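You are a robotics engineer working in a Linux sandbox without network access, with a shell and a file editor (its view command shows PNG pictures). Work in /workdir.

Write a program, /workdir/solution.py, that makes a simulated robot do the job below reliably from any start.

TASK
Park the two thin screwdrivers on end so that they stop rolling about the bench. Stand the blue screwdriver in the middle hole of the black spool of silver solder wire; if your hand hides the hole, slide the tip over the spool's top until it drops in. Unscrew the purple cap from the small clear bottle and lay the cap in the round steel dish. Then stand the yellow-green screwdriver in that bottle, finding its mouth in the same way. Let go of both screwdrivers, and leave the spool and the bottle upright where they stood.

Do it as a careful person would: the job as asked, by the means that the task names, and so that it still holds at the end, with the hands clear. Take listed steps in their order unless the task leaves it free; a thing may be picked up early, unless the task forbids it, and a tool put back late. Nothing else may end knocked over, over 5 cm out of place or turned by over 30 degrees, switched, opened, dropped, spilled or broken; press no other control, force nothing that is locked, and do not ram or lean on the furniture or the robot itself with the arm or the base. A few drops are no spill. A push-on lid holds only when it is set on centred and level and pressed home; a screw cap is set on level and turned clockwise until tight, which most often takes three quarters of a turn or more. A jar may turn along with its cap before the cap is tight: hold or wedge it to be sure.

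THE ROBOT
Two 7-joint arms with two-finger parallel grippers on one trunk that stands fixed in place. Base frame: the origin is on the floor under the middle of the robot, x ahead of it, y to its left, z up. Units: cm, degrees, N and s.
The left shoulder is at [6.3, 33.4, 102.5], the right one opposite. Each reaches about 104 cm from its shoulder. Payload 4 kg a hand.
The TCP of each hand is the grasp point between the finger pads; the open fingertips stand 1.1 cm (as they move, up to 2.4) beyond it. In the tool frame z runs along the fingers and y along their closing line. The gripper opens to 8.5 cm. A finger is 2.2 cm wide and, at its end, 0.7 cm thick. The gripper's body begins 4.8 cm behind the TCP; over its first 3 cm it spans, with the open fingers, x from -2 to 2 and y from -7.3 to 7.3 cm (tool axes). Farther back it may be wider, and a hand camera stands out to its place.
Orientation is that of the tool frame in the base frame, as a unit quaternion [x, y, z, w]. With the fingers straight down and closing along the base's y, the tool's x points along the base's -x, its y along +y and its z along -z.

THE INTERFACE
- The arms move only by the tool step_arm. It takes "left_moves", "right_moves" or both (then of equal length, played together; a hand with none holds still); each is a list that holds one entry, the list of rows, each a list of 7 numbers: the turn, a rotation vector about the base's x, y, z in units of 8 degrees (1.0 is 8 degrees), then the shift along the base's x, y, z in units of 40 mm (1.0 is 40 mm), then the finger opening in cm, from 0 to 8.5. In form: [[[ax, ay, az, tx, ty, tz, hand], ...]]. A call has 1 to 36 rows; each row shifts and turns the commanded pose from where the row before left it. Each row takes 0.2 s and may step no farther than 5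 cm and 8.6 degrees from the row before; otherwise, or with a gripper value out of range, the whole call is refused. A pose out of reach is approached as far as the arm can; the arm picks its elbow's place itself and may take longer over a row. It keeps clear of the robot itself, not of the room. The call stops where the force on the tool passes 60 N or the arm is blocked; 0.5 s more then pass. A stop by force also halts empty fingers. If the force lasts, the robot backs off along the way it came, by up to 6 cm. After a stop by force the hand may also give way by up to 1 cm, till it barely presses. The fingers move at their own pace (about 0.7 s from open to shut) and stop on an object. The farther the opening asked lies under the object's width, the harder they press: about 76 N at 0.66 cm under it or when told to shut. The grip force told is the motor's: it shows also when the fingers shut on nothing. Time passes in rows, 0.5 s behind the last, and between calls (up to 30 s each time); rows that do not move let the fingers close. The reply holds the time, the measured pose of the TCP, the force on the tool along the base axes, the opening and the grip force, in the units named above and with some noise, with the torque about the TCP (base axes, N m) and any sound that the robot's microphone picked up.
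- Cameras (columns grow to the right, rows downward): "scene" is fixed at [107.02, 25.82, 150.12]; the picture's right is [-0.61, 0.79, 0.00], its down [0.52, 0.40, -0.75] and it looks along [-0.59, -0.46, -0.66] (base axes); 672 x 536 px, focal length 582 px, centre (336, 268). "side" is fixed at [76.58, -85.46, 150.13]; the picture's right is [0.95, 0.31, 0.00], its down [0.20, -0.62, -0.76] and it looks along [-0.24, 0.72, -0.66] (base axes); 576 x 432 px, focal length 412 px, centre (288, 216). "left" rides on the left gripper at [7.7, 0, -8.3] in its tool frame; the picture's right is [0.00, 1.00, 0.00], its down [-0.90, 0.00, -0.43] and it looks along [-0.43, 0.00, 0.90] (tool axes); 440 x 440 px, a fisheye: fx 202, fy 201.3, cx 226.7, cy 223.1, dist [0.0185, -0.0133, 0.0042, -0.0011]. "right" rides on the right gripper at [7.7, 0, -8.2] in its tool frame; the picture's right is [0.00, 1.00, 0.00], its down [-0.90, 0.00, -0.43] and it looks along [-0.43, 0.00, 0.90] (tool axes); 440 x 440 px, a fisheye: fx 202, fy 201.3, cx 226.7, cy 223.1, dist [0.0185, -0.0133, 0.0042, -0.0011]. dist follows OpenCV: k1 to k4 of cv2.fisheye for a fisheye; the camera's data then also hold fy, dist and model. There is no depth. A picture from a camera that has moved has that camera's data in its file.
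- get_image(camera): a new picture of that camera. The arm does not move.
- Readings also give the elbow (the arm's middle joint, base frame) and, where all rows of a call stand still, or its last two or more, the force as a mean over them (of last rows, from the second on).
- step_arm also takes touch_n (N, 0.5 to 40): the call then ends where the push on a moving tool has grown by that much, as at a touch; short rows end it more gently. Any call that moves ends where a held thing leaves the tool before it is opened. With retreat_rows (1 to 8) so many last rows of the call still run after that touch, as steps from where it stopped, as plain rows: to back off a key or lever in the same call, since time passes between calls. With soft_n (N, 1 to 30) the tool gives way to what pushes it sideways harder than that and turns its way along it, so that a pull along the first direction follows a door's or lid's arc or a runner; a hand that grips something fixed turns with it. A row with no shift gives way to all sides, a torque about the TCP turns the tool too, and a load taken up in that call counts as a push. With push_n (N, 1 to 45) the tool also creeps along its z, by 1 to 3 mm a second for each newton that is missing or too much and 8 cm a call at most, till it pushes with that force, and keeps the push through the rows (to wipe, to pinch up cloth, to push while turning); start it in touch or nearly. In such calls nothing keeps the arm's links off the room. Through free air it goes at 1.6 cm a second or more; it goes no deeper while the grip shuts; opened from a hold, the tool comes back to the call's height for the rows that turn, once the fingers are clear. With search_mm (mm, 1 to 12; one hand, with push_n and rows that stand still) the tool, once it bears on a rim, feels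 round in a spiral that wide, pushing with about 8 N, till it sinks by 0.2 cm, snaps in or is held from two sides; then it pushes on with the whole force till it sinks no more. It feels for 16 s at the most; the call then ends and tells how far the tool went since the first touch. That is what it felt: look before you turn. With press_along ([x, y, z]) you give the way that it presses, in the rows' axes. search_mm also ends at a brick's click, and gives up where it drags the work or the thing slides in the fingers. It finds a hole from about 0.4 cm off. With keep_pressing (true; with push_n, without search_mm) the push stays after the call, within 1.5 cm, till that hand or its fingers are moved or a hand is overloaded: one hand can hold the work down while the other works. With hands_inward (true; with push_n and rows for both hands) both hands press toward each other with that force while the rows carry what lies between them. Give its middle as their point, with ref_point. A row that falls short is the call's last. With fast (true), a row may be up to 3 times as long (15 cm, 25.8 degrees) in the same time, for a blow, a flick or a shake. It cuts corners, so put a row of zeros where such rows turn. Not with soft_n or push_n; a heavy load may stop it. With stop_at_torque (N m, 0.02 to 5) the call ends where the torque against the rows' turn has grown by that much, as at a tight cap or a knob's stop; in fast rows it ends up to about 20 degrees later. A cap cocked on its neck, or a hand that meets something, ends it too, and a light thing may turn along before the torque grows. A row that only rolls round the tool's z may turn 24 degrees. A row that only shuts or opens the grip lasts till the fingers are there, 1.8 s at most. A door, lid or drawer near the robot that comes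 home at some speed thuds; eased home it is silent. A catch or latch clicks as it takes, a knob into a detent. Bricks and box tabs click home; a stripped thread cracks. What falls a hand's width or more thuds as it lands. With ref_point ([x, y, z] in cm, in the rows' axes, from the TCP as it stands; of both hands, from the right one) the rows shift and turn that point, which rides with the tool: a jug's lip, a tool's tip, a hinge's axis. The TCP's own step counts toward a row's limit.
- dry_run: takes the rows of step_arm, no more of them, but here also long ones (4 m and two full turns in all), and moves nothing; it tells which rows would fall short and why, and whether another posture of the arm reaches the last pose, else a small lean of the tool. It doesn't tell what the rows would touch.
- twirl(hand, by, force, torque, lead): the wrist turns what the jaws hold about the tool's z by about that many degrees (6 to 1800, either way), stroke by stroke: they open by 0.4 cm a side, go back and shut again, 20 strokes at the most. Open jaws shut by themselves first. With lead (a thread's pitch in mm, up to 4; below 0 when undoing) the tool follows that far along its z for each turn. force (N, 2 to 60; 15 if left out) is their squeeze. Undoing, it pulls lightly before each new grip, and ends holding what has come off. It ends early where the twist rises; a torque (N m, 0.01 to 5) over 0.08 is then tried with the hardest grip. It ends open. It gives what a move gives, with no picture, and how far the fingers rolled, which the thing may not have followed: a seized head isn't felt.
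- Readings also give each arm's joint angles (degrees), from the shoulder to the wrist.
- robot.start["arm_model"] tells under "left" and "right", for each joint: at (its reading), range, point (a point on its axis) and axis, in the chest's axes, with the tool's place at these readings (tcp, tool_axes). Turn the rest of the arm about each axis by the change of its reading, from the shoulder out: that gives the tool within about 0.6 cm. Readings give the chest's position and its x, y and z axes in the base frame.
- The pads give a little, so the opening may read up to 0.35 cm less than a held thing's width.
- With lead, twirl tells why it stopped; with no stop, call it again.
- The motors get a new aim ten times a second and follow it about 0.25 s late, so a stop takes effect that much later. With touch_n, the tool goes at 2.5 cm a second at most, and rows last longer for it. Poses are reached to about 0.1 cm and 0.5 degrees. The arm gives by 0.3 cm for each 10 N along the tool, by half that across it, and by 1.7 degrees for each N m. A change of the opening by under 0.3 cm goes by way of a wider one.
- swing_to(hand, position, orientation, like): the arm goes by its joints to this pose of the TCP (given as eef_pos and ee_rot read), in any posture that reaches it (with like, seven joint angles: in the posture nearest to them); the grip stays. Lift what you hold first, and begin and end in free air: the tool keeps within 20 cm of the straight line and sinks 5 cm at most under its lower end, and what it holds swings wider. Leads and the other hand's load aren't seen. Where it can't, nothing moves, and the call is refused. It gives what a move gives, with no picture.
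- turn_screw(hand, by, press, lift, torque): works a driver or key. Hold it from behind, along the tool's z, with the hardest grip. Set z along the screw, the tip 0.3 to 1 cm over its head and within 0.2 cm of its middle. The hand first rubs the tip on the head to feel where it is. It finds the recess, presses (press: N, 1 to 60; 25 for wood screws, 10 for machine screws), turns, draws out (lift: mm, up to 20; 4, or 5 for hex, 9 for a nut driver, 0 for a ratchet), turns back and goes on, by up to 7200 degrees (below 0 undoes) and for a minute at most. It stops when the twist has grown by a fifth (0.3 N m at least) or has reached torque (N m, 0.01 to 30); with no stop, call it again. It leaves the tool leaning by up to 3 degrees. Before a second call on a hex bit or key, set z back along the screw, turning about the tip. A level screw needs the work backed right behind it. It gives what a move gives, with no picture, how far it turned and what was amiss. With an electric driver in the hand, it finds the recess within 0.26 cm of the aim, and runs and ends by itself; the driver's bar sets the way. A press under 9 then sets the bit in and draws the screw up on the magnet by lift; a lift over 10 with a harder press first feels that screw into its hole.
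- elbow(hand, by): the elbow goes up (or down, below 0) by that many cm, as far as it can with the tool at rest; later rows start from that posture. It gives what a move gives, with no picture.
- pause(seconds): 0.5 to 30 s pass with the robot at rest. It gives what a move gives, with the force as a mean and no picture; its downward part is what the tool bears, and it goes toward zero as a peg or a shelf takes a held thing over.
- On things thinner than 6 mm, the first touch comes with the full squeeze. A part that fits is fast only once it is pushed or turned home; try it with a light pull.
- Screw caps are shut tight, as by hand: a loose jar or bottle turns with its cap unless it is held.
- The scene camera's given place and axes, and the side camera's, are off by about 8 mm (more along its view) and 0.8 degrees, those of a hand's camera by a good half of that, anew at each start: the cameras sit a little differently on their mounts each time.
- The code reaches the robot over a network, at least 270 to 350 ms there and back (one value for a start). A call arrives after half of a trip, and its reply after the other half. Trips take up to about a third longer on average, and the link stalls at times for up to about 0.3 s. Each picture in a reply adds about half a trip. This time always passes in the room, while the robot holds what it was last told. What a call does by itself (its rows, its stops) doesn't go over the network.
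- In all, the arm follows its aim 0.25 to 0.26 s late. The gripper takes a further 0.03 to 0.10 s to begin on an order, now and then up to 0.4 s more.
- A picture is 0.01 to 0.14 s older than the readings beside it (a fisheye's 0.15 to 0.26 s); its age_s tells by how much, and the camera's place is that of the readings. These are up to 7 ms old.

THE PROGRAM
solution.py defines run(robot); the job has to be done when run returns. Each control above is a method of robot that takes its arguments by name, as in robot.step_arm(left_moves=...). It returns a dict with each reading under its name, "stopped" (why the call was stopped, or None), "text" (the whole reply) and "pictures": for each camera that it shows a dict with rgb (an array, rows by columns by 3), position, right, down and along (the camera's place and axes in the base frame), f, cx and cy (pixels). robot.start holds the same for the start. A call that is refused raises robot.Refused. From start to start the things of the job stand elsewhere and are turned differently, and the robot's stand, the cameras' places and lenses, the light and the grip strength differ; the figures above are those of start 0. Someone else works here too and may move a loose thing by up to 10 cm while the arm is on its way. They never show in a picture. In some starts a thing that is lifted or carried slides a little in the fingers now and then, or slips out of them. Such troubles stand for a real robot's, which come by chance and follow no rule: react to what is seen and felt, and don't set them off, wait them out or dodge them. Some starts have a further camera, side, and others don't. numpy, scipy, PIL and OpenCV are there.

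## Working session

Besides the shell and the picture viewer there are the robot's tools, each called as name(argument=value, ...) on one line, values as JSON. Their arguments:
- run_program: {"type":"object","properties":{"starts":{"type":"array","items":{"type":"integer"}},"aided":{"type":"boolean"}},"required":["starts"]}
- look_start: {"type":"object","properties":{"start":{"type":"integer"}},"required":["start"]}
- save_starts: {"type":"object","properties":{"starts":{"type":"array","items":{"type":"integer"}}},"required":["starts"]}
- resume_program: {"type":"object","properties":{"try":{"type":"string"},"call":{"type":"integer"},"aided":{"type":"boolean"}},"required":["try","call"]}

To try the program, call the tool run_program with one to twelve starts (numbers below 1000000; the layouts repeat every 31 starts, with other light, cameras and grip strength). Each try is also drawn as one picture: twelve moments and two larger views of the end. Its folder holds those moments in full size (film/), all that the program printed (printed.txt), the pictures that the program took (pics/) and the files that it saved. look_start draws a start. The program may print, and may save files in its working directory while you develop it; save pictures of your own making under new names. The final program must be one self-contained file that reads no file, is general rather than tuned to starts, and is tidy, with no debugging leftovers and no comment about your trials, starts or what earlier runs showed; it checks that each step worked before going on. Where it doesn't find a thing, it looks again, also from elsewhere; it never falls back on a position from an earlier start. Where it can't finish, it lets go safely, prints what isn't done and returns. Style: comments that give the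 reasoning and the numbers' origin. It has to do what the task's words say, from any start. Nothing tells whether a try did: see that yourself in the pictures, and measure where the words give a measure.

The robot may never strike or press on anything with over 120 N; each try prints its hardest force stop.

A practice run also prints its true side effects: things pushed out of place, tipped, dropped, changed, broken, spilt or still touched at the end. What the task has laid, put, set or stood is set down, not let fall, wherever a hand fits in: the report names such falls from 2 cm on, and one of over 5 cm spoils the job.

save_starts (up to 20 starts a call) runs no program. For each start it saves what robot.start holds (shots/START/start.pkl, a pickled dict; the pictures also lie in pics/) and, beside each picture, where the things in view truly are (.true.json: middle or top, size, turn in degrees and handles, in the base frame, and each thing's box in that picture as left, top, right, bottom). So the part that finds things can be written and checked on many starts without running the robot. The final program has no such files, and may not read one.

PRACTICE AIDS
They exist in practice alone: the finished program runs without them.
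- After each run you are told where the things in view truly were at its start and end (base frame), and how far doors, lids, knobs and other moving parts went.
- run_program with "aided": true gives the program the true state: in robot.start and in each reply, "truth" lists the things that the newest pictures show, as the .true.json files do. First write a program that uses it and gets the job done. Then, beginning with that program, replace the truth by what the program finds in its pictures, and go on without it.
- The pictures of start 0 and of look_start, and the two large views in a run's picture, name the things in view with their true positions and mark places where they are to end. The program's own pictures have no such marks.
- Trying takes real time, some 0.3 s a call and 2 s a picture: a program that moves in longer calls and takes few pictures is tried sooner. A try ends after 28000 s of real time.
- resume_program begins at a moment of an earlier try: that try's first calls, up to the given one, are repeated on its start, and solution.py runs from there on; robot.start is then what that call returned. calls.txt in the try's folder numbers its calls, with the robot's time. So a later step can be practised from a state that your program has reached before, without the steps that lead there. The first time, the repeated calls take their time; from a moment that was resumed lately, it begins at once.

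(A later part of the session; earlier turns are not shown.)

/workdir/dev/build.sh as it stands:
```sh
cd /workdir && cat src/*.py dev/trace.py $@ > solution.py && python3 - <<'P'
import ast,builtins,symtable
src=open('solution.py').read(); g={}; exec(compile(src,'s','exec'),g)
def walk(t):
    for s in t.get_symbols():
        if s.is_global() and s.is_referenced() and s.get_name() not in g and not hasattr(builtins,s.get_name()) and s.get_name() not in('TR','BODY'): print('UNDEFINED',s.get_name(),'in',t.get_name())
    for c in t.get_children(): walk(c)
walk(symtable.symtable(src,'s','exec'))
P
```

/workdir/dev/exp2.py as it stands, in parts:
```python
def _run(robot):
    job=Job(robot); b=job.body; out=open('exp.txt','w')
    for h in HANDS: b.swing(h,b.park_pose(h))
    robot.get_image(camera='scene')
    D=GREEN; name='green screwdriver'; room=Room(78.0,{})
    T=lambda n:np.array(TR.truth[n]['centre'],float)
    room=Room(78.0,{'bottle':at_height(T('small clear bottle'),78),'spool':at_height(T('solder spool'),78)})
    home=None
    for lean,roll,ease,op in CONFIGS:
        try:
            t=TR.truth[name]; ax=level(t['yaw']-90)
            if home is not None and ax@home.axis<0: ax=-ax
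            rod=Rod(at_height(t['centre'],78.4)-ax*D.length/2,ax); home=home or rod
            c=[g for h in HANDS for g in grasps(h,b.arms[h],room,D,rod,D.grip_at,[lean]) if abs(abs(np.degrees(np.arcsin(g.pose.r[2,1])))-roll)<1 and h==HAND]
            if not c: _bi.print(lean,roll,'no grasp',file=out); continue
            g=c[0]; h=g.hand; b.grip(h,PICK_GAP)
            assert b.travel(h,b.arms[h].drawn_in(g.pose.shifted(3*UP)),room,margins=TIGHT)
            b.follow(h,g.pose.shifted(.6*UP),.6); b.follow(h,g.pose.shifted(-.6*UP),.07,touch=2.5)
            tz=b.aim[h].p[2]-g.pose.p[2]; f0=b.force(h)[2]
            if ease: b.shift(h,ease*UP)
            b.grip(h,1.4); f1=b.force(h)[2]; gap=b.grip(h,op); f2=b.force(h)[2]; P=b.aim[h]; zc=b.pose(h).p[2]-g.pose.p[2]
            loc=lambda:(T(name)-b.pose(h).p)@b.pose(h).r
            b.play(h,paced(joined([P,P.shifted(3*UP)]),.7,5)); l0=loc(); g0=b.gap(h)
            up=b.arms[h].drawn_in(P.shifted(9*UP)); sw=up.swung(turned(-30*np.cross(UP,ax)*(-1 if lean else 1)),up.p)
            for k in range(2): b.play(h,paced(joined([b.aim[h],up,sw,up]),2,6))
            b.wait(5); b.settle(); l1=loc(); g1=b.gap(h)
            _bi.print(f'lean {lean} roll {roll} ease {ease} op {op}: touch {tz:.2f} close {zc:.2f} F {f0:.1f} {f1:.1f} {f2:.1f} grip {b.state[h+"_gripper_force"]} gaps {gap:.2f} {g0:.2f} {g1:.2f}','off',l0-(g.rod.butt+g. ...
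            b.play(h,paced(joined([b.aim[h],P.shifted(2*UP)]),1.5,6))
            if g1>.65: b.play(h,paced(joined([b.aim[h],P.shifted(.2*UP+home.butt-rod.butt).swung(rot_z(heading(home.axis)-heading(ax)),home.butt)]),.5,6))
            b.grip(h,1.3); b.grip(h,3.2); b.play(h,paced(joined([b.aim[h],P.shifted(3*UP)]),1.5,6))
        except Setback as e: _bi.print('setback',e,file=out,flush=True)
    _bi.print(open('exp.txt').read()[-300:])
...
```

```bash
cd /workdir && for s in 39 70 101; do sed 's/roll 0 ease 0.08 //; s/touch.* grip/grip/' runs/014_start$s/exp.txt; echo; done
```

```text
lean 0 op 0: grip 58.3 gaps 0.74 0.74 0.74 off [-0.05 -0.01 -0.01] slide [0.02 0.01 0.03]
lean 20 op 0: grip 47.4 gaps 0.79 0.79 0.00 off [-0.08 -0.04 -0.04] slide [-5.3   0.43  7.76]
lean 0 op 0.35: grip 47.0 gaps 0.79 0.79 0.74 off [ 0.09 -0.05  0.02] slide [-0.25  0.09 -0.07]
lean 20 op 0.35: grip 50.8 gaps 0.77 0.77 0.77 off [-0.02 -0.   -0.  ] slide [-0.01 -0.03  0.11]
lean 0 op 0.5: grip 13.1 gaps 0.80 0.80 0.80 off [-0.04 -0.01  0.07] slide [ 0.    0.03 -0.03]
lean 20 op 0.5: grip 15.1 gaps 0.78 0.78 0.78 off [-0.1  -0.02  0.07] slide [ 0.02 -0.01 -0.02]
lean 0 op 0.62: grip 7.9 gaps 0.81 0.81 0.81 off [-0.08  0.03  0.03] slide [ 0.06 -0.06 -0.02]
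lean 20 op 0.62: grip 45.9 gaps 0.79 0.79 0.79 off [-0.06 -0.01 -0.02] slide [ 0.06 -0.02  0.06]
lean 0 op 0: grip 47.2 gaps 0.81 0.01 0.01 off [-0.23 -0.1   3.02] slide [-0.08  0.02  5.93]
lean 20 op 0: grip 58.4 gaps 0.77 0.77 0.77 off [0.03 0.01 0.07] slide [ 0.08 -0.02 -0.04]
lean 0 op 0.35: grip 0.1 gaps 0.82 0.29 0.29 off [-0.04  0.08  3.02] slide [-0.04 -0.04  6.05]
lean 20 op 0.35: grip 50.3 gaps 0.73 0.73 0.73 off [0.02 0.04 0.06] slide [-0.01 -0.03 -0.01]
lean 0 op 0.5: grip 13.9 gaps 0.81 0.81 0.81 off [0.02 0.01 0.1 ] slide [ 0.01  0.   -0.06]
lean 20 op 0.5: grip 14.1 gaps 0.75 0.75 0.75 off [0.09 0.02 0.08] slide [-0.04  0.   -0.03]
lean 0 op 0.62: grip 8.0 gaps 0.78 0.78 0.78 off [ 0.14 -0.02  0.08] slide [ 0.    0.06 -0.02]
lean 20 op 0.62: grip 45.4 gaps 0.75 0.75 0.75 off [0.09 0.02 0.14] slide [-0.03  0.03 -0.01]
lean 0 op 0: grip 58.9 gaps 0.80 0.80 0.80 off [0.05 0.01 0.1 ] slide [ 0.07 -0.07 -0.  ]
lean 20 op 0: grip 59.2 gaps 0.76 0.76 0.76 off [0.06 0.04 0.11] slide [ 0.03 -0.   -0.  ]
lean 0 op 0.35: grip 24.2 gaps 0.77 0.77 0.77 off [-0.    0.05  0.03] slide [ 0.02  0.   -0.01]
lean 20 op 0.35: grip 49.4 gaps 0.75 0.75 0.75 off [0.05 0.   0.05] slide [-0.05 -0.    0.06]
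lean 0 op 0.5: grip 13.9 gaps 0.80 0.80 0.80 off [0.12 0.05 0.06] slide [-0.03 -0.02 -0.01]
lean 20 op 0.5: grip 13.9 gaps 0.77 0.77 0.77 off [0.04 0.01 0.09] slide [ 0.    0.02 -0.02]
lean 0 op 0.62: grip 0.1 gaps 0.79 0.66 0.66 off [-0.04  0.66  2.92] slide [-0.1  -0.05  5.96]
lean 20 op 0.62: grip 45.6 gaps 0.75 0.75 0.75 off [0.04 0.08 0.12] slide [ 0.02 -0.05 -0.07]

lean 0 op 0: grip 58.4 gaps 0.79 0.79 0.79 off [ 0.01 -0.02  0.02] slide [-0.08  0.05 -0.06]
lean 20 op 0: grip 47.8 gaps 0.77 0.06 0.06 off [-1.03  0.07  2.77] slide [-2.15  0.04  5.58]
lean 0 op 0.35: grip 48.6 gaps 0.76 0.76 0.76 off [-0.16 -0.02  0.05] slide [-0.07  0.06  0.07]
lean 20 op 0.35: grip 50.4 gaps 0.74 0.74 0.74 off [ 0.    0.04 -0.03] slide [-0.18  0.01  0.33]
lean 0 op 0.5: grip 12.3 gaps 0.80 0.80 0.77 off [-0.11 -0.01 -0.02] slide [-0.21  0.04  0.34]
lean 20 op 0.5: grip 46.4 gaps 0.77 0.77 0.77 off [-0.11 -0.06  0.14] slide [-0.05  0.03  0.03]
lean 0 op 0.62: grip 42.9 gaps 0.80 0.80 0.80 off [-0.09 -0.    0.01] slide [ 0.05 -0.05 -0.03]
lean 20 op 0.62: grip 9.8 gaps 0.76 0.76 0.76 off [-0.04 -0.07  0.02] slide [ 0.06  0.09 -0.01]
lean 0 op 0: grip 58.2 gaps 0.83 0.83 0.83 off [-0.09  0.04 -0.04] slide [ 0.07 -0.06  0.01]
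lean 20 op 0: grip 47.6 gaps 0.78 0.78 0.00 off [-0.06 -0.02 -0.  ] slide [-4.28 -0.25  7.99]
lean 0 op 0.35: grip 0.1 gaps 0.81 0.31 0.31 off [-0.1   0.36  2.91] slide [-0.04 -0.11  5.95]
20 0 no grasp
lean 0 op 0.5: grip 15.9 gaps 0.82 0.82 0.82 off [ 0.08  0.04 -0.04] slide [-0.01 -0.08  0.01]
lean 20 op 0.5: grip 14.0 gaps 0.77 0.77 0.77 off [0.03 0.04 0.02] slide [-0.3  -0.03  0.62]
lean 0 op 0.62: grip 0.1 gaps 0.81 0.81 0.61 off [ 0.05 -0.03 -0.05] slide [-1.05  0.9   9.02]
20 0 no grasp
lean 0 op 0: grip 46.0 gaps 0.81 0.00 0.00 off [-0.13  0.02  3.01] slide [-0.07  0.04  6.06]
20 0 no grasp
lean 0 op 0.35: grip 0.1 gaps 0.79 0.79 0.43 off [-0.11 -0.03 -0.01] slide [-1.48  2.17  9.  ]
20 0 no grasp
lean 0 op 0.5: grip 12.5 gaps 0.81 0.81 0.81 off [ 0.04  0.01 -0.54] slide [-0.06 -0.04 -0.02]
lean 20 op 0.5: grip 15.4 gaps 0.75 0.75 0.75 off [-0.03  0.05  0.  ] slide [-0.05  0.    0.02]
lean 0 op 0.62: grip 8.5 gaps 0.79 0.79 0.79 off [-0.    0.03  0.  ] slide [ 0.02 -0.07  0.  ]
lean 20 op 0.62: grip 45.0 gaps 0.77 0.77 0.77 off [-0.01  0.03  0.04] slide [-0.01 -0.02 -0.09]

lean 0 op 0: grip 67.7 gaps 0.79 0.79 0.79 off [-0.02 -0.04 -0.07] slide [-0.04  0.06  0.08]
lean 20 op 0: grip 67.1 gaps 0.77 0.77 0.77 off [-0.07 -0.03 -0.02] slide [-0.03  0.06  0.05]
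lean 0 op 0.35: grip 53.1 gaps 0.81 0.81 0.81 off [-0.05 -0.04  0.03] slide [ 0.04  0.01 -0.1 ]
lean 20 op 0.35: grip 58.7 gaps 0.76 0.76 0.76 off [ 0.   -0.03  0.04] slide [-0.02 -0.    0.  ]
lean 0 op 0.5: grip 55.5 gaps 0.79 0.79 0.79 off [-0.04 -0.02  0.02] slide [ 0.1  -0.04 -0.02]
lean 20 op 0.5: grip 53.9 gaps 0.75 0.75 0.75 off [ 0.05 -0.    0.03] slide [-0.26  0.1   0.29]
lean 0 op 0.62: grip 50.1 gaps 0.81 0.77 0.77 off [-0.18  0.04  0.02] slide [-0.16 -0.08 -0.02]
lean 20 op 0.62: grip 52.2 gaps 0.77 0.77 0.77 off [-0.03 -0.03 -0.02] slide [-0.15 -0.01  0.22]
lean 0 op 0: grip 67.4 gaps 0.80 0.80 0.80 off [-0.11  0.05 -0.02] slide [ 0.01 -0.08  0.02]
lean 20 op 0: grip 67.4 gaps 0.76 0.76 0.76 off [ 0.04  0.02 -0.02] slide [-0.02 -0.   -0.03]
lean 0 op 0.35: grip 57.6 gaps 0.75 0.75 0.82 off [-0.06 -0.02 -0.04] slide [-0.03  0.04  0.05]
lean 20 op 0.35: grip 59.7 gaps 0.75 0.75 0.75 off [-0.17 -0.02 -0.1 ] slide [-0.55  0.03  0.84]
lean 0 op 0.5: grip 55.7 gaps 0.82 0.82 0.76 off [-0.02 -0.01 -0.03] slide [-0.15  0.04  0.02]
lean 20 op 0.5: grip 55.9 gaps 0.75 0.75 0.75 off [0.02 0.01 0.02] slide [-0.05 -0.03 -0.02]
lean 0 op 0.62: grip 0.2 gaps 0.77 0.77 0.56 off [-0.06  0.   -0.07] slide [-0.52  0.13  9.01]
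lean 20 op 0.62: grip 51.4 gaps 0.77 0.77 0.77 off [0.   0.02 0.02] slide [ 0.05 -0.04  0.02]
lean 0 op 0: grip 68.0 gaps 0.80 0.80 0.80 off [ 0.01 -0.01 -0.03] slide [ 0.02 -0.    0.  ]
lean 20 op 0: grip 67.8 gaps 0.76 0.76 0.76 off [ 0.06 -0.02 -0.05] slide [-0.08 -0.03  0.01]
lean 0 op 0.35: grip 0.1 gaps 0.82 0.40 0.40 off [-0.1   0.82  3.  ] slide [0.02 0.06 6.06]
lean 20 op 0.35: grip 56.5 gaps 0.77 0.77 0.77 off [ 0.02 -0.05  0.03] slide [0.05 0.06 0.06]
lean 0 op 0.5: grip 0.0 gaps 0.80 0.80 0.36 off [0.05 0.07 0.  ] slide [-2.53 -0.03  8.92]
lean 20 op 0.5: grip 53.1 gaps 0.77 0.77 0.77 off [-0.09  0.05  0.02] slide [-0.05 -0.02  0.25]
lean 0 op 0.62: grip 51.3 gaps 0.80 0.80 0.76 off [-0.05 -0.05 -0.01] slide [-0.12  0.02 -0.01]
lean 20 op 0.62: grip 0.1 gaps 0.76 0.76 0.55 off [-0.01  0.    0.05] slide [-3.08  0.37  8.22]
```

```bash
cd /workdir && sed -e "s/D=GREEN; name='green screwdriver'/D=BLUE; name='blue screwdriver'/; s/rod,D.grip_at,/rod,4.5,/; s/78\.4)/78.52)/; s/b.grip(h,1.4)/b.grip(h,1.65)/; s/b.grip(h,1.3)/b.grip(h,1.5)/" -e "s/^CONFIGS=.*/CONFIGS=[(0,0,0.08,0)]*16/" dev/exp2.py > dev/exp3.py && sh dev/build.sh dev/exp3.py
```

```text
(no output)
```

run_program(starts=[39,70,35], aided=true)

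```text
start 39: the program ran to its end; ended at 695 s after 330 calls; force stops 0; side effects: none; picture: runs/015_start39/film.png
truly, at the start (base frame, cm): blue screwdriver middle [54.2, -3.9, 78.5], turned -2.0 degrees; solder spool middle [58.4, 7.5, 79.4], turned 170.0 degrees; small clear bottle middle [72.4, -28.5, 83.6], turned 41.0 degrees; steel parts dish middle [72.7, -56.6, 80.1], turned 149.0 degrees; green screwdriver middle [57.8, -26.3, 78.4], turned 54.0 degrees; lid middle [72.4, -28.5, 88.6], turned 41.0 degrees
truly, at the end (base frame, cm): blue screwdriver middle [54.3, -3.9, 78.5], turned -3.0 degrees; solder spool middle [58.4, 7.5, 79.4], turned 170.0 degrees; small clear bottle middle [72.4, -28.5, 83.6], turned 41.0 degrees; steel parts dish middle [72.7, -56.6, 80.1], turned 149.0 degrees; green screwdriver middle [57.8, -26.3, 78.4], turned 54.0 degrees; lid middle [72.4, -28.5, 88.6], turned 41.0 degrees; usb plug middle [84.6, 56.5, 110.0], turned 108.0 degrees; earbud middle [86.7, 55.3, 112.1], turned 130.0 degrees; thick usb cable middle [84.9, 55.9, 121.7]; charging cable middle [88.6, 20.6, 78.2]; neckband pod middle [88.0, 61.5, 105.9], turned 141.0 degrees; usb plug middle [92.7, 58.4, 106.6], turned 129.0 degrees
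]
lean 0 roll 0 ease 0.08 op 0: touch -0.15 close -0.05 F 0.3 0.1 -0.0 grip 59.1 gaps 0.96 0.96 0.96 off [ 0.1   0.03 -0.  ] slide [ 0.02 -0.02 -0.01]
lean 0 roll 0 ease 0.08 op 0: touch -0.15 close -0.03 F 0.1 0.0 -0.0 grip 58.9 gaps 0.98 0.98 0.98 off [ 0.1   0.02 -0.01] slide [ 0.01 -0.02  0.01]

calls 330 pics 5 cpu 2

start 70: the program ran to its end; ended at 710 s after 334 calls; force stops 0; side effects: none; picture: runs/015_start70/film.png
truly, at the start (base frame, cm): blue screwdriver middle [54.2, -3.9, 78.5], turned -2.0 degrees; solder spool middle [58.4, 7.5, 79.4], turned 170.0 degrees; small clear bottle middle [72.4, -28.5, 83.6], turned 41.0 degrees; steel parts dish middle [72.7, -56.6, 80.1], turned 149.0 degrees; green screwdriver middle [57.8, -26.3, 78.4], turned 54.0 degrees; lid middle [72.4, -28.5, 88.6], turned 41.0 degrees
truly, at the end (base frame, cm): blue screwdriver middle [54.4, -3.7, 78.5], turned -3.0 degrees; solder spool middle [58.4, 7.5, 79.4], turned 170.0 degrees; small clear bottle middle [72.4, -28.5, 83.6], turned 41.0 degrees; steel parts dish middle [72.7, -56.6, 80.1], turned 149.0 degrees; green screwdriver middle [57.8, -26.3, 78.4], turned 54.0 degrees; lid middle [72.4, -28.5, 88.6], turned 41.0 degrees; usb plug middle [84.6, 56.5, 110.0], turned 108.0 degrees; charging cable middle [88.6, 20.6, 78.2]; neckband pod middle [88.0, 61.5, 105.9], turned 141.0 degrees; usb plug middle [92.7, 58.4, 106.6], turned 129.0 degrees
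0.05]
lean 0 roll 0 ease 0.08 op 0: touch -0.15 close -0.03 F 0.0 0.1 -0.1 grip 58.9 gaps 0.97 0.97 0.97 off [0.22 0.04 0.  ] slide [-0.02  0.02 -0.01]
lean 0 roll 0 ease 0.08 op 0: touch -0.13 close -0.05 F 0.2 1.0 0.0 grip 58.7 gaps 0.95 0.95 0.95 off [ 0.12 -0.05 -0.07] slide [-0.23  0.06  0.1 ]

calls 334 pics 5 cpu 2

start 35: the program ran to its end; ended at 668 s after 329 calls; force stops 0; side effects: none; picture: runs/015_start35/film.png
truly, at the start (base frame, cm): blue screwdriver middle [57.2, -23.3, 78.5], turned -60.0 degrees; solder spool middle [62.6, -1.5, 79.4], turned 49.0 degrees; small clear bottle middle [72.0, -28.4, 83.6], turned 78.0 degrees; steel parts dish middle [68.2, -41.5, 80.1], turned -94.0 degrees; green screwdriver middle [69.7, -18.2, 78.4], turned -60.0 degrees; lid middle [72.0, -28.4, 88.6], turned 78.0 degrees
truly, at the end (base frame, cm): blue screwdriver middle [57.0, -23.3, 78.5], turned -150.0 degrees; solder spool middle [62.6, -1.5, 79.4], turned 49.0 degrees; small clear bottle middle [72.0, -28.4, 83.6], turned 78.0 degrees; steel parts dish middle [68.2, -41.5, 80.1], turned -94.0 degrees; green screwdriver middle [69.7, -18.2, 78.4], turned -60.0 degrees; lid middle [72.0, -28.4, 88.6], turned 78.0 degrees; charging cable middle [88.6, 30.6, 78.2]; top bench drawer unit drawer middle [67.2, -32.0, 42.1], slid to 0.0 (shut 0.0, open 27.3); usb plug middle [101.1, -15.0, 79.1], turned -90.0 degrees
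truly, parts that move: top bench drawer unit drawer slides from 0 (shut) to 273 (open) mm: 0 at the start, 0 to 0 on the way, 0 at the end
 0.02]
lean 0 roll 0 ease 0.08 op 0: touch -0.13 close -0.03 F 0.1 -0.1 0.2 grip 71.8 gaps 0.93 0.93 0.93 off [ 0.12  0.01 -0.08] slide [-0.05  0.02  0.07]
lean 0 roll 0 ease 0.08 op 0: touch 0.60 close 0.90 F -0.1 0.2 0.0 grip 57.8 gaps 0.01 0.01 0.01 off [0.18 0.07 3.9 ] slide [ 0.04 -0.05  6.03]

calls 329 pics 5 cpu 2
```

```bash
cd /workdir && for s in 39 70 35; do sed 's/.*touch.* grip/grip/' runs/015_start$s/exp.txt; echo; done
```

```text
grip 58.5 gaps 0.95 0.95 0.95 off [-0.04  0.05 -0.02] slide [-0.17 -0.1  -0.02]
grip 58.3 gaps 0.94 0.94 0.94 off [-0.01  0.   -0.01] slide [-0.18 -0.02  0.04]
grip 58.6 gaps 0.97 0.97 0.97 off [ 0.02 -0.04 -0.03] slide [-0.21  0.05  0.07]
grip 59.0 gaps 0.97 0.97 0.97 off [ 0.07 -0.04  0.03] slide [ 0.05  0.07 -0.01]
grip 59.0 gaps 0.94 0.94 0.94 off [ 0.06  0.04 -0.03] slide [-0.04 -0.02  0.04]
grip 58.6 gaps 0.98 0.96 0.96 off [ 0.09 -0.01  0.06] slide [-0.06  0.05  0.01]
grip 58.8 gaps 0.92 0.92 0.92 off [ 0.11 -0.   -0.02] slide [-0.02 -0.03  0.04]
grip 58.1 gaps 0.96 0.96 0.96 off [0.   0.02 0.02] slide [-0.13 -0.04 -0.06]
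grip 58.5 gaps 0.93 0.93 0.93 off [ 0.06 -0.04 -0.01] slide [ 0.02  0.01 -0.03]
grip 59.2 gaps 0.97 0.97 0.97 off [-0.01 -0.03  0.08] slide [-0.    0.06 -0.03]
grip 58.4 gaps 0.97 0.97 0.97 off [0.06 0.04 0.03] slide [ 0.01 -0.07  0.  ]
grip 58.3 gaps 0.95 0.95 0.95 off [ 0.08 -0.03 -0.02] slide [-0.11  0.04  0.01]
grip 58.3 gaps 0.96 0.96 0.96 off [ 0.12 -0.05  0.  ] slide [0.03 0.07 0.01]
grip 58.5 gaps 0.97 0.97 0.97 off [ 0.07 -0.02 -0.02] slide [0.01 0.   0.07]
grip 59.1 gaps 0.96 0.96 0.96 off [ 0.1   0.03 -0.  ] slide [ 0.02 -0.02 -0.01]
grip 58.9 gaps 0.98 0.98 0.98 off [ 0.1   0.02 -0.01] slide [ 0.01 -0.02  0.01]

grip 58.6 gaps 0.97 0.97 0.97 off [-0.02  0.04  0.05] slide [-0.31  0.01 -0.12]
grip 59.0 gaps 0.97 0.97 0.97 off [-0.03 -0.03 -0.02] slide [-0.01  0.05 -0.02]
grip 59.0 gaps 0.98 0.98 0.98 off [-0.09  0.   -0.04] slide [-0.06 -0.01  0.01]
grip 58.4 gaps 0.95 0.95 0.95 off [ 0.05 -0.01  0.05] slide [-0.13 -0.01  0.01]
grip 58.8 gaps 0.95 0.95 0.95 off [-0.06 -0.01  0.  ] slide [-0.1   0.02 -0.05]
grip 58.3 gaps 0.94 0.94 0.94 off [-0.01 -0.04 -0.02] slide [-0.14  0.04  0.05]
grip 58.4 gaps 0.97 0.97 0.97 off [ 0.08 -0.02  0.01] slide [0.02 0.01 0.03]
grip 58.7 gaps 0.98 0.98 0.98 off [ 0.11 -0.06  0.08] slide [ 0.03  0.08 -0.08]
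grip 58.6 gaps 0.98 0.98 0.98 off [ 0.03 -0.02  0.04] slide [-0.18  0.03 -0.02]
grip 58.9 gaps 0.95 0.95 0.95 off [ 0.08 -0.02  0.03] slide [0.03 0.05 0.03]
grip 58.7 gaps 0.95 0.95 0.95 off [ 0.11 -0.05  0.03] slide [-0.06  0.05 -0.1 ]
grip 58.3 gaps 0.94 0.94 0.94 off [ 0.1  -0.02  0.05] slide [-0.1   0.04 -0.06]
grip 58.6 gaps 0.96 0.96 0.96 off [-0.02 -0.06  0.06] slide [ 0.    0.05 -0.02]
grip 58.8 gaps 0.99 0.99 0.99 off [ 0.16  0.05 -0.05] slide [-0.   -0.07  0.05]
grip 58.9 gaps 0.97 0.97 0.97 off [0.22 0.04 0.  ] slide [-0.02  0.02 -0.01]
grip 58.7 gaps 0.95 0.95 0.95 off [ 0.12 -0.05 -0.07] slide [-0.23  0.06  0.1 ]

grip 71.9 gaps 0.98 0.98 0.98 off [ 0.04 -0.05  0.02] slide [-0.    0.03 -0.03]
grip 71.5 gaps 0.97 0.97 0.97 off [-0.01  0.01 -0.01] slide [-0.06  0.02 -0.02]
grip 71.7 gaps 0.94 0.94 0.94 off [-0.05 -0.01  0.04] slide [-0.02  0.02  0.01]
grip 71.5 gaps 0.95 0.95 0.95 off [ 0.   -0.02 -0.04] slide [0.03 0.02 0.05]
grip 71.8 gaps 0.96 0.96 0.96 off [-0.    0.03 -0.03] slide [ 0.05 -0.04 -0.01]
grip 72.1 gaps 1.00 1.00 1.00 off [ 0.06 -0.01 -0.06] slide [-0.06  0.01  0.1 ]
grip 71.5 gaps 0.95 0.95 0.95 off [0.07 0.02 0.  ] slide [-0.   -0.03 -0.05]
grip 71.5 gaps 0.96 0.96 0.96 off [-0.07 -0.04  0.02] slide [ 0.01  0.05 -0.01]
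grip 71.8 gaps 0.96 0.96 0.96 off [ 0.07 -0.03 -0.03] slide [-0.03 -0.   -0.01]
grip 72.1 gaps 1.00 1.00 1.00 off [ 0.01  0.04 -0.05] slide [-0.   -0.02  0.07]
grip 72.0 gaps 0.94 0.94 0.94 off [ 0.04 -0.03  0.03] slide [-0.01  0.04 -0.04]
grip 71.8 gaps 0.96 0.96 0.96 off [-0.01 -0.02  0.02] slide [-0.03  0.08  0.01]
grip 71.3 gaps 0.98 0.98 0.98 off [ 0.08 -0.01  0.02] slide [-0.    0.03 -0.05]
grip 71.9 gaps 0.95 0.95 0.95 off [ 0.15  0.07 -0.01] slide [-0.06 -0.07  0.02]
grip 71.8 gaps 0.93 0.93 0.93 off [ 0.12  0.01 -0.08] slide [-0.05  0.02  0.07]
grip 57.8 gaps 0.01 0.01 0.01 off [0.18 0.07 3.9 ] slide [ 0.04 -0.05  6.03]
```

```bash
cd /workdir && ls && wc -l src/*.py && cat src/10_head.py src/15_things.py
```

```text
dev
pics
runs
shots
solution.py
src
start0
   95 src/10_head.py
   26 src/15_things.py
  240 src/20_arm.py
  218 src/30_camera.py
  252 src/40_see.py
  399 src/50_plan.py
  194 src/60_body.py
  569 src/70_job.py
 1993 total
"""Park two screwdrivers on end: the blue one in the solder spool, the yellow-green one in the bottle.

Plan
  1. Calibrate all cameras against each other on the grain of the bench, which also gives its height.
  2. Pick the blue screwdriver up by the end of its handle, turn it upright, measure it in the hand
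     with the other hand's camera and lower it into the spool's middle hole until it stands.
  3. Hold the bottle with one hand, unscrew the cap in strokes with the other, lay the cap in the dish.
  4. Stand the yellow-green screwdriver in the bottle as in 2.
Everything is looked at again just before it is touched, since it may have been moved, and each step
is checked in new pictures before the next one begins.

Units are cm, degrees and N, in the base frame unless tool axes are named.
"""
import itertools
from collections import Counter, namedtuple

import cv2
import numpy as np
from scipy.optimize import least_squares
from scipy.spatial.transform import Rotation

HANDS = ("left", "right")
OTHER = {"left": "right", "right": "left"}
UP = np.array([0.0, 0.0, 1.0])


class Setback(Exception):
    """A step did not work out; the caller looks again and tries anew."""


# ---------------------------------------------------------------------------------------- geometry

def unit(v):
    v = np.asarray(v, float)
    return v / np.maximum(np.linalg.norm(v, axis=-1, keepdims=True), 1e-12)


def norm(v):
    return np.linalg.norm(v, axis=-1)


def axis_turn(axis, degrees):
    """Rotation matrices about the x (0), y (1) or z (2) axis, for one angle or an array of them."""
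    angle = np.radians(np.asarray(degrees, float))
    i, j = (axis + 1) % 3, (axis + 2) % 3
    m = np.zeros(angle.shape + (3, 3))
    m[..., axis, axis] = 1.0
    m[..., i, i] = m[..., j, j] = np.cos(angle)
    m[..., j, i] = np.sin(angle)
    m[..., i, j] = -np.sin(angle)
    return m


def rot_x(degrees):
    return axis_turn(0, degrees)


def rot_y(degrees):
    return axis_turn(1, degrees)


def rot_z(degrees):
    return axis_turn(2, degrees)


def turn_between(r_from, r_to):
    """The rotation vector, in degrees, that takes one orientation to another."""
    return Rotation.from_matrix(r_to @ np.swapaxes(r_from, -1, -2)).as_rotvec(degrees=True)


def turned(rotvec):
    return Rotation.from_rotvec(rotvec, degrees=True).as_matrix()


def heading(v):
    return float(np.degrees(np.arctan2(v[1], v[0])))


def level(degrees):
    return rot_z(degrees)[..., 0]


def at_height(points, z):
    xy = np.asarray(points, float)[..., :2]
    return np.concatenate([xy, np.full_like(xy[..., :1], z)], -1)


def combinations(*choices):
    """Every combination of the choices, one row for each kind of choice."""
    return np.array(list(itertools.product(*choices)), float).T


def angle_between(a, b):
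    return float(np.degrees(np.arccos(np.clip(unit(a) @ unit(b), -1.0, 1.0))))


# -------------------------------------------------------------------------------------- the things
# Sizes of the parts, as listed for them or measured in calibrated close-ups.

# `colour_span` is the coloured part of the handle, `dark_end` the end of its dark part and `grip_at`
# the place for the pads, all counted from the butt. The yellow-green one stands only 2.7 cm out of
# the bottle, so it is held very high.
Driver = namedtuple("Driver", "name colour length radius colour_span dark_end grip_at holder")
BLUE = Driver("blue screwdriver", "blue", 11.1, 0.52, (0.0, 8.1), 8.1, 2.2, "spool")
GREEN = Driver("yellow-green screwdriver", "green", 13.4, 0.40, (1.2, 10.3), 1.2, 1.5, "bottle")

SPOOL_RADIUS, SPOOL_RING_INSIDE, SPOOL_HOLE, SPOOL_HEIGHT = 2.7, 1.8, 0.75, 2.9
BOTTLE_RADIUS, BOTTLE_SHOULDER, BOTTLE_NECK, BOTTLE_MOUTH, BOTTLE_HEIGHT = 2.4, 8.3, 1.55, 1.3, 11.2
CAP_RADIUS, CAP_HEIGHT, CAP_TOP = 1.8, 1.9, 11.5
COLLAR_RADIUS, COLLAR_HEIGHT = 1.65, 9.1  # the purple tamper ring, which stays on the bottle
DISH_RADIUS, DISH_FLOOR_RADIUS, DISH_FLOOR, DISH_HEIGHT = 7.4, 5.5, 0.35, 4.3
HOLDER_HEIGHT = {"spool": SPOOL_HEIGHT, "bottle": BOTTLE_HEIGHT}
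HOLDER_BORE = {"spool": SPOOL_HOLE, "bottle": BOTTLE_MOUTH}
HOLDER_INSIDE = {"spool": SPOOL_HOLE, "bottle": 2.0}
HOLDER_FLOOR = {"spool": 0.0, "bottle": 0.5}  # the spool's hole goes right through

# What the hands can reach at bench height; things are searched for here.
WORK_X, WORK_Y = (38.0, 100.0), (-76.0, 54.0)

Rod = namedtuple("Rod", "butt axis")  # a screwdriver's pose; the axis points at its tip
```

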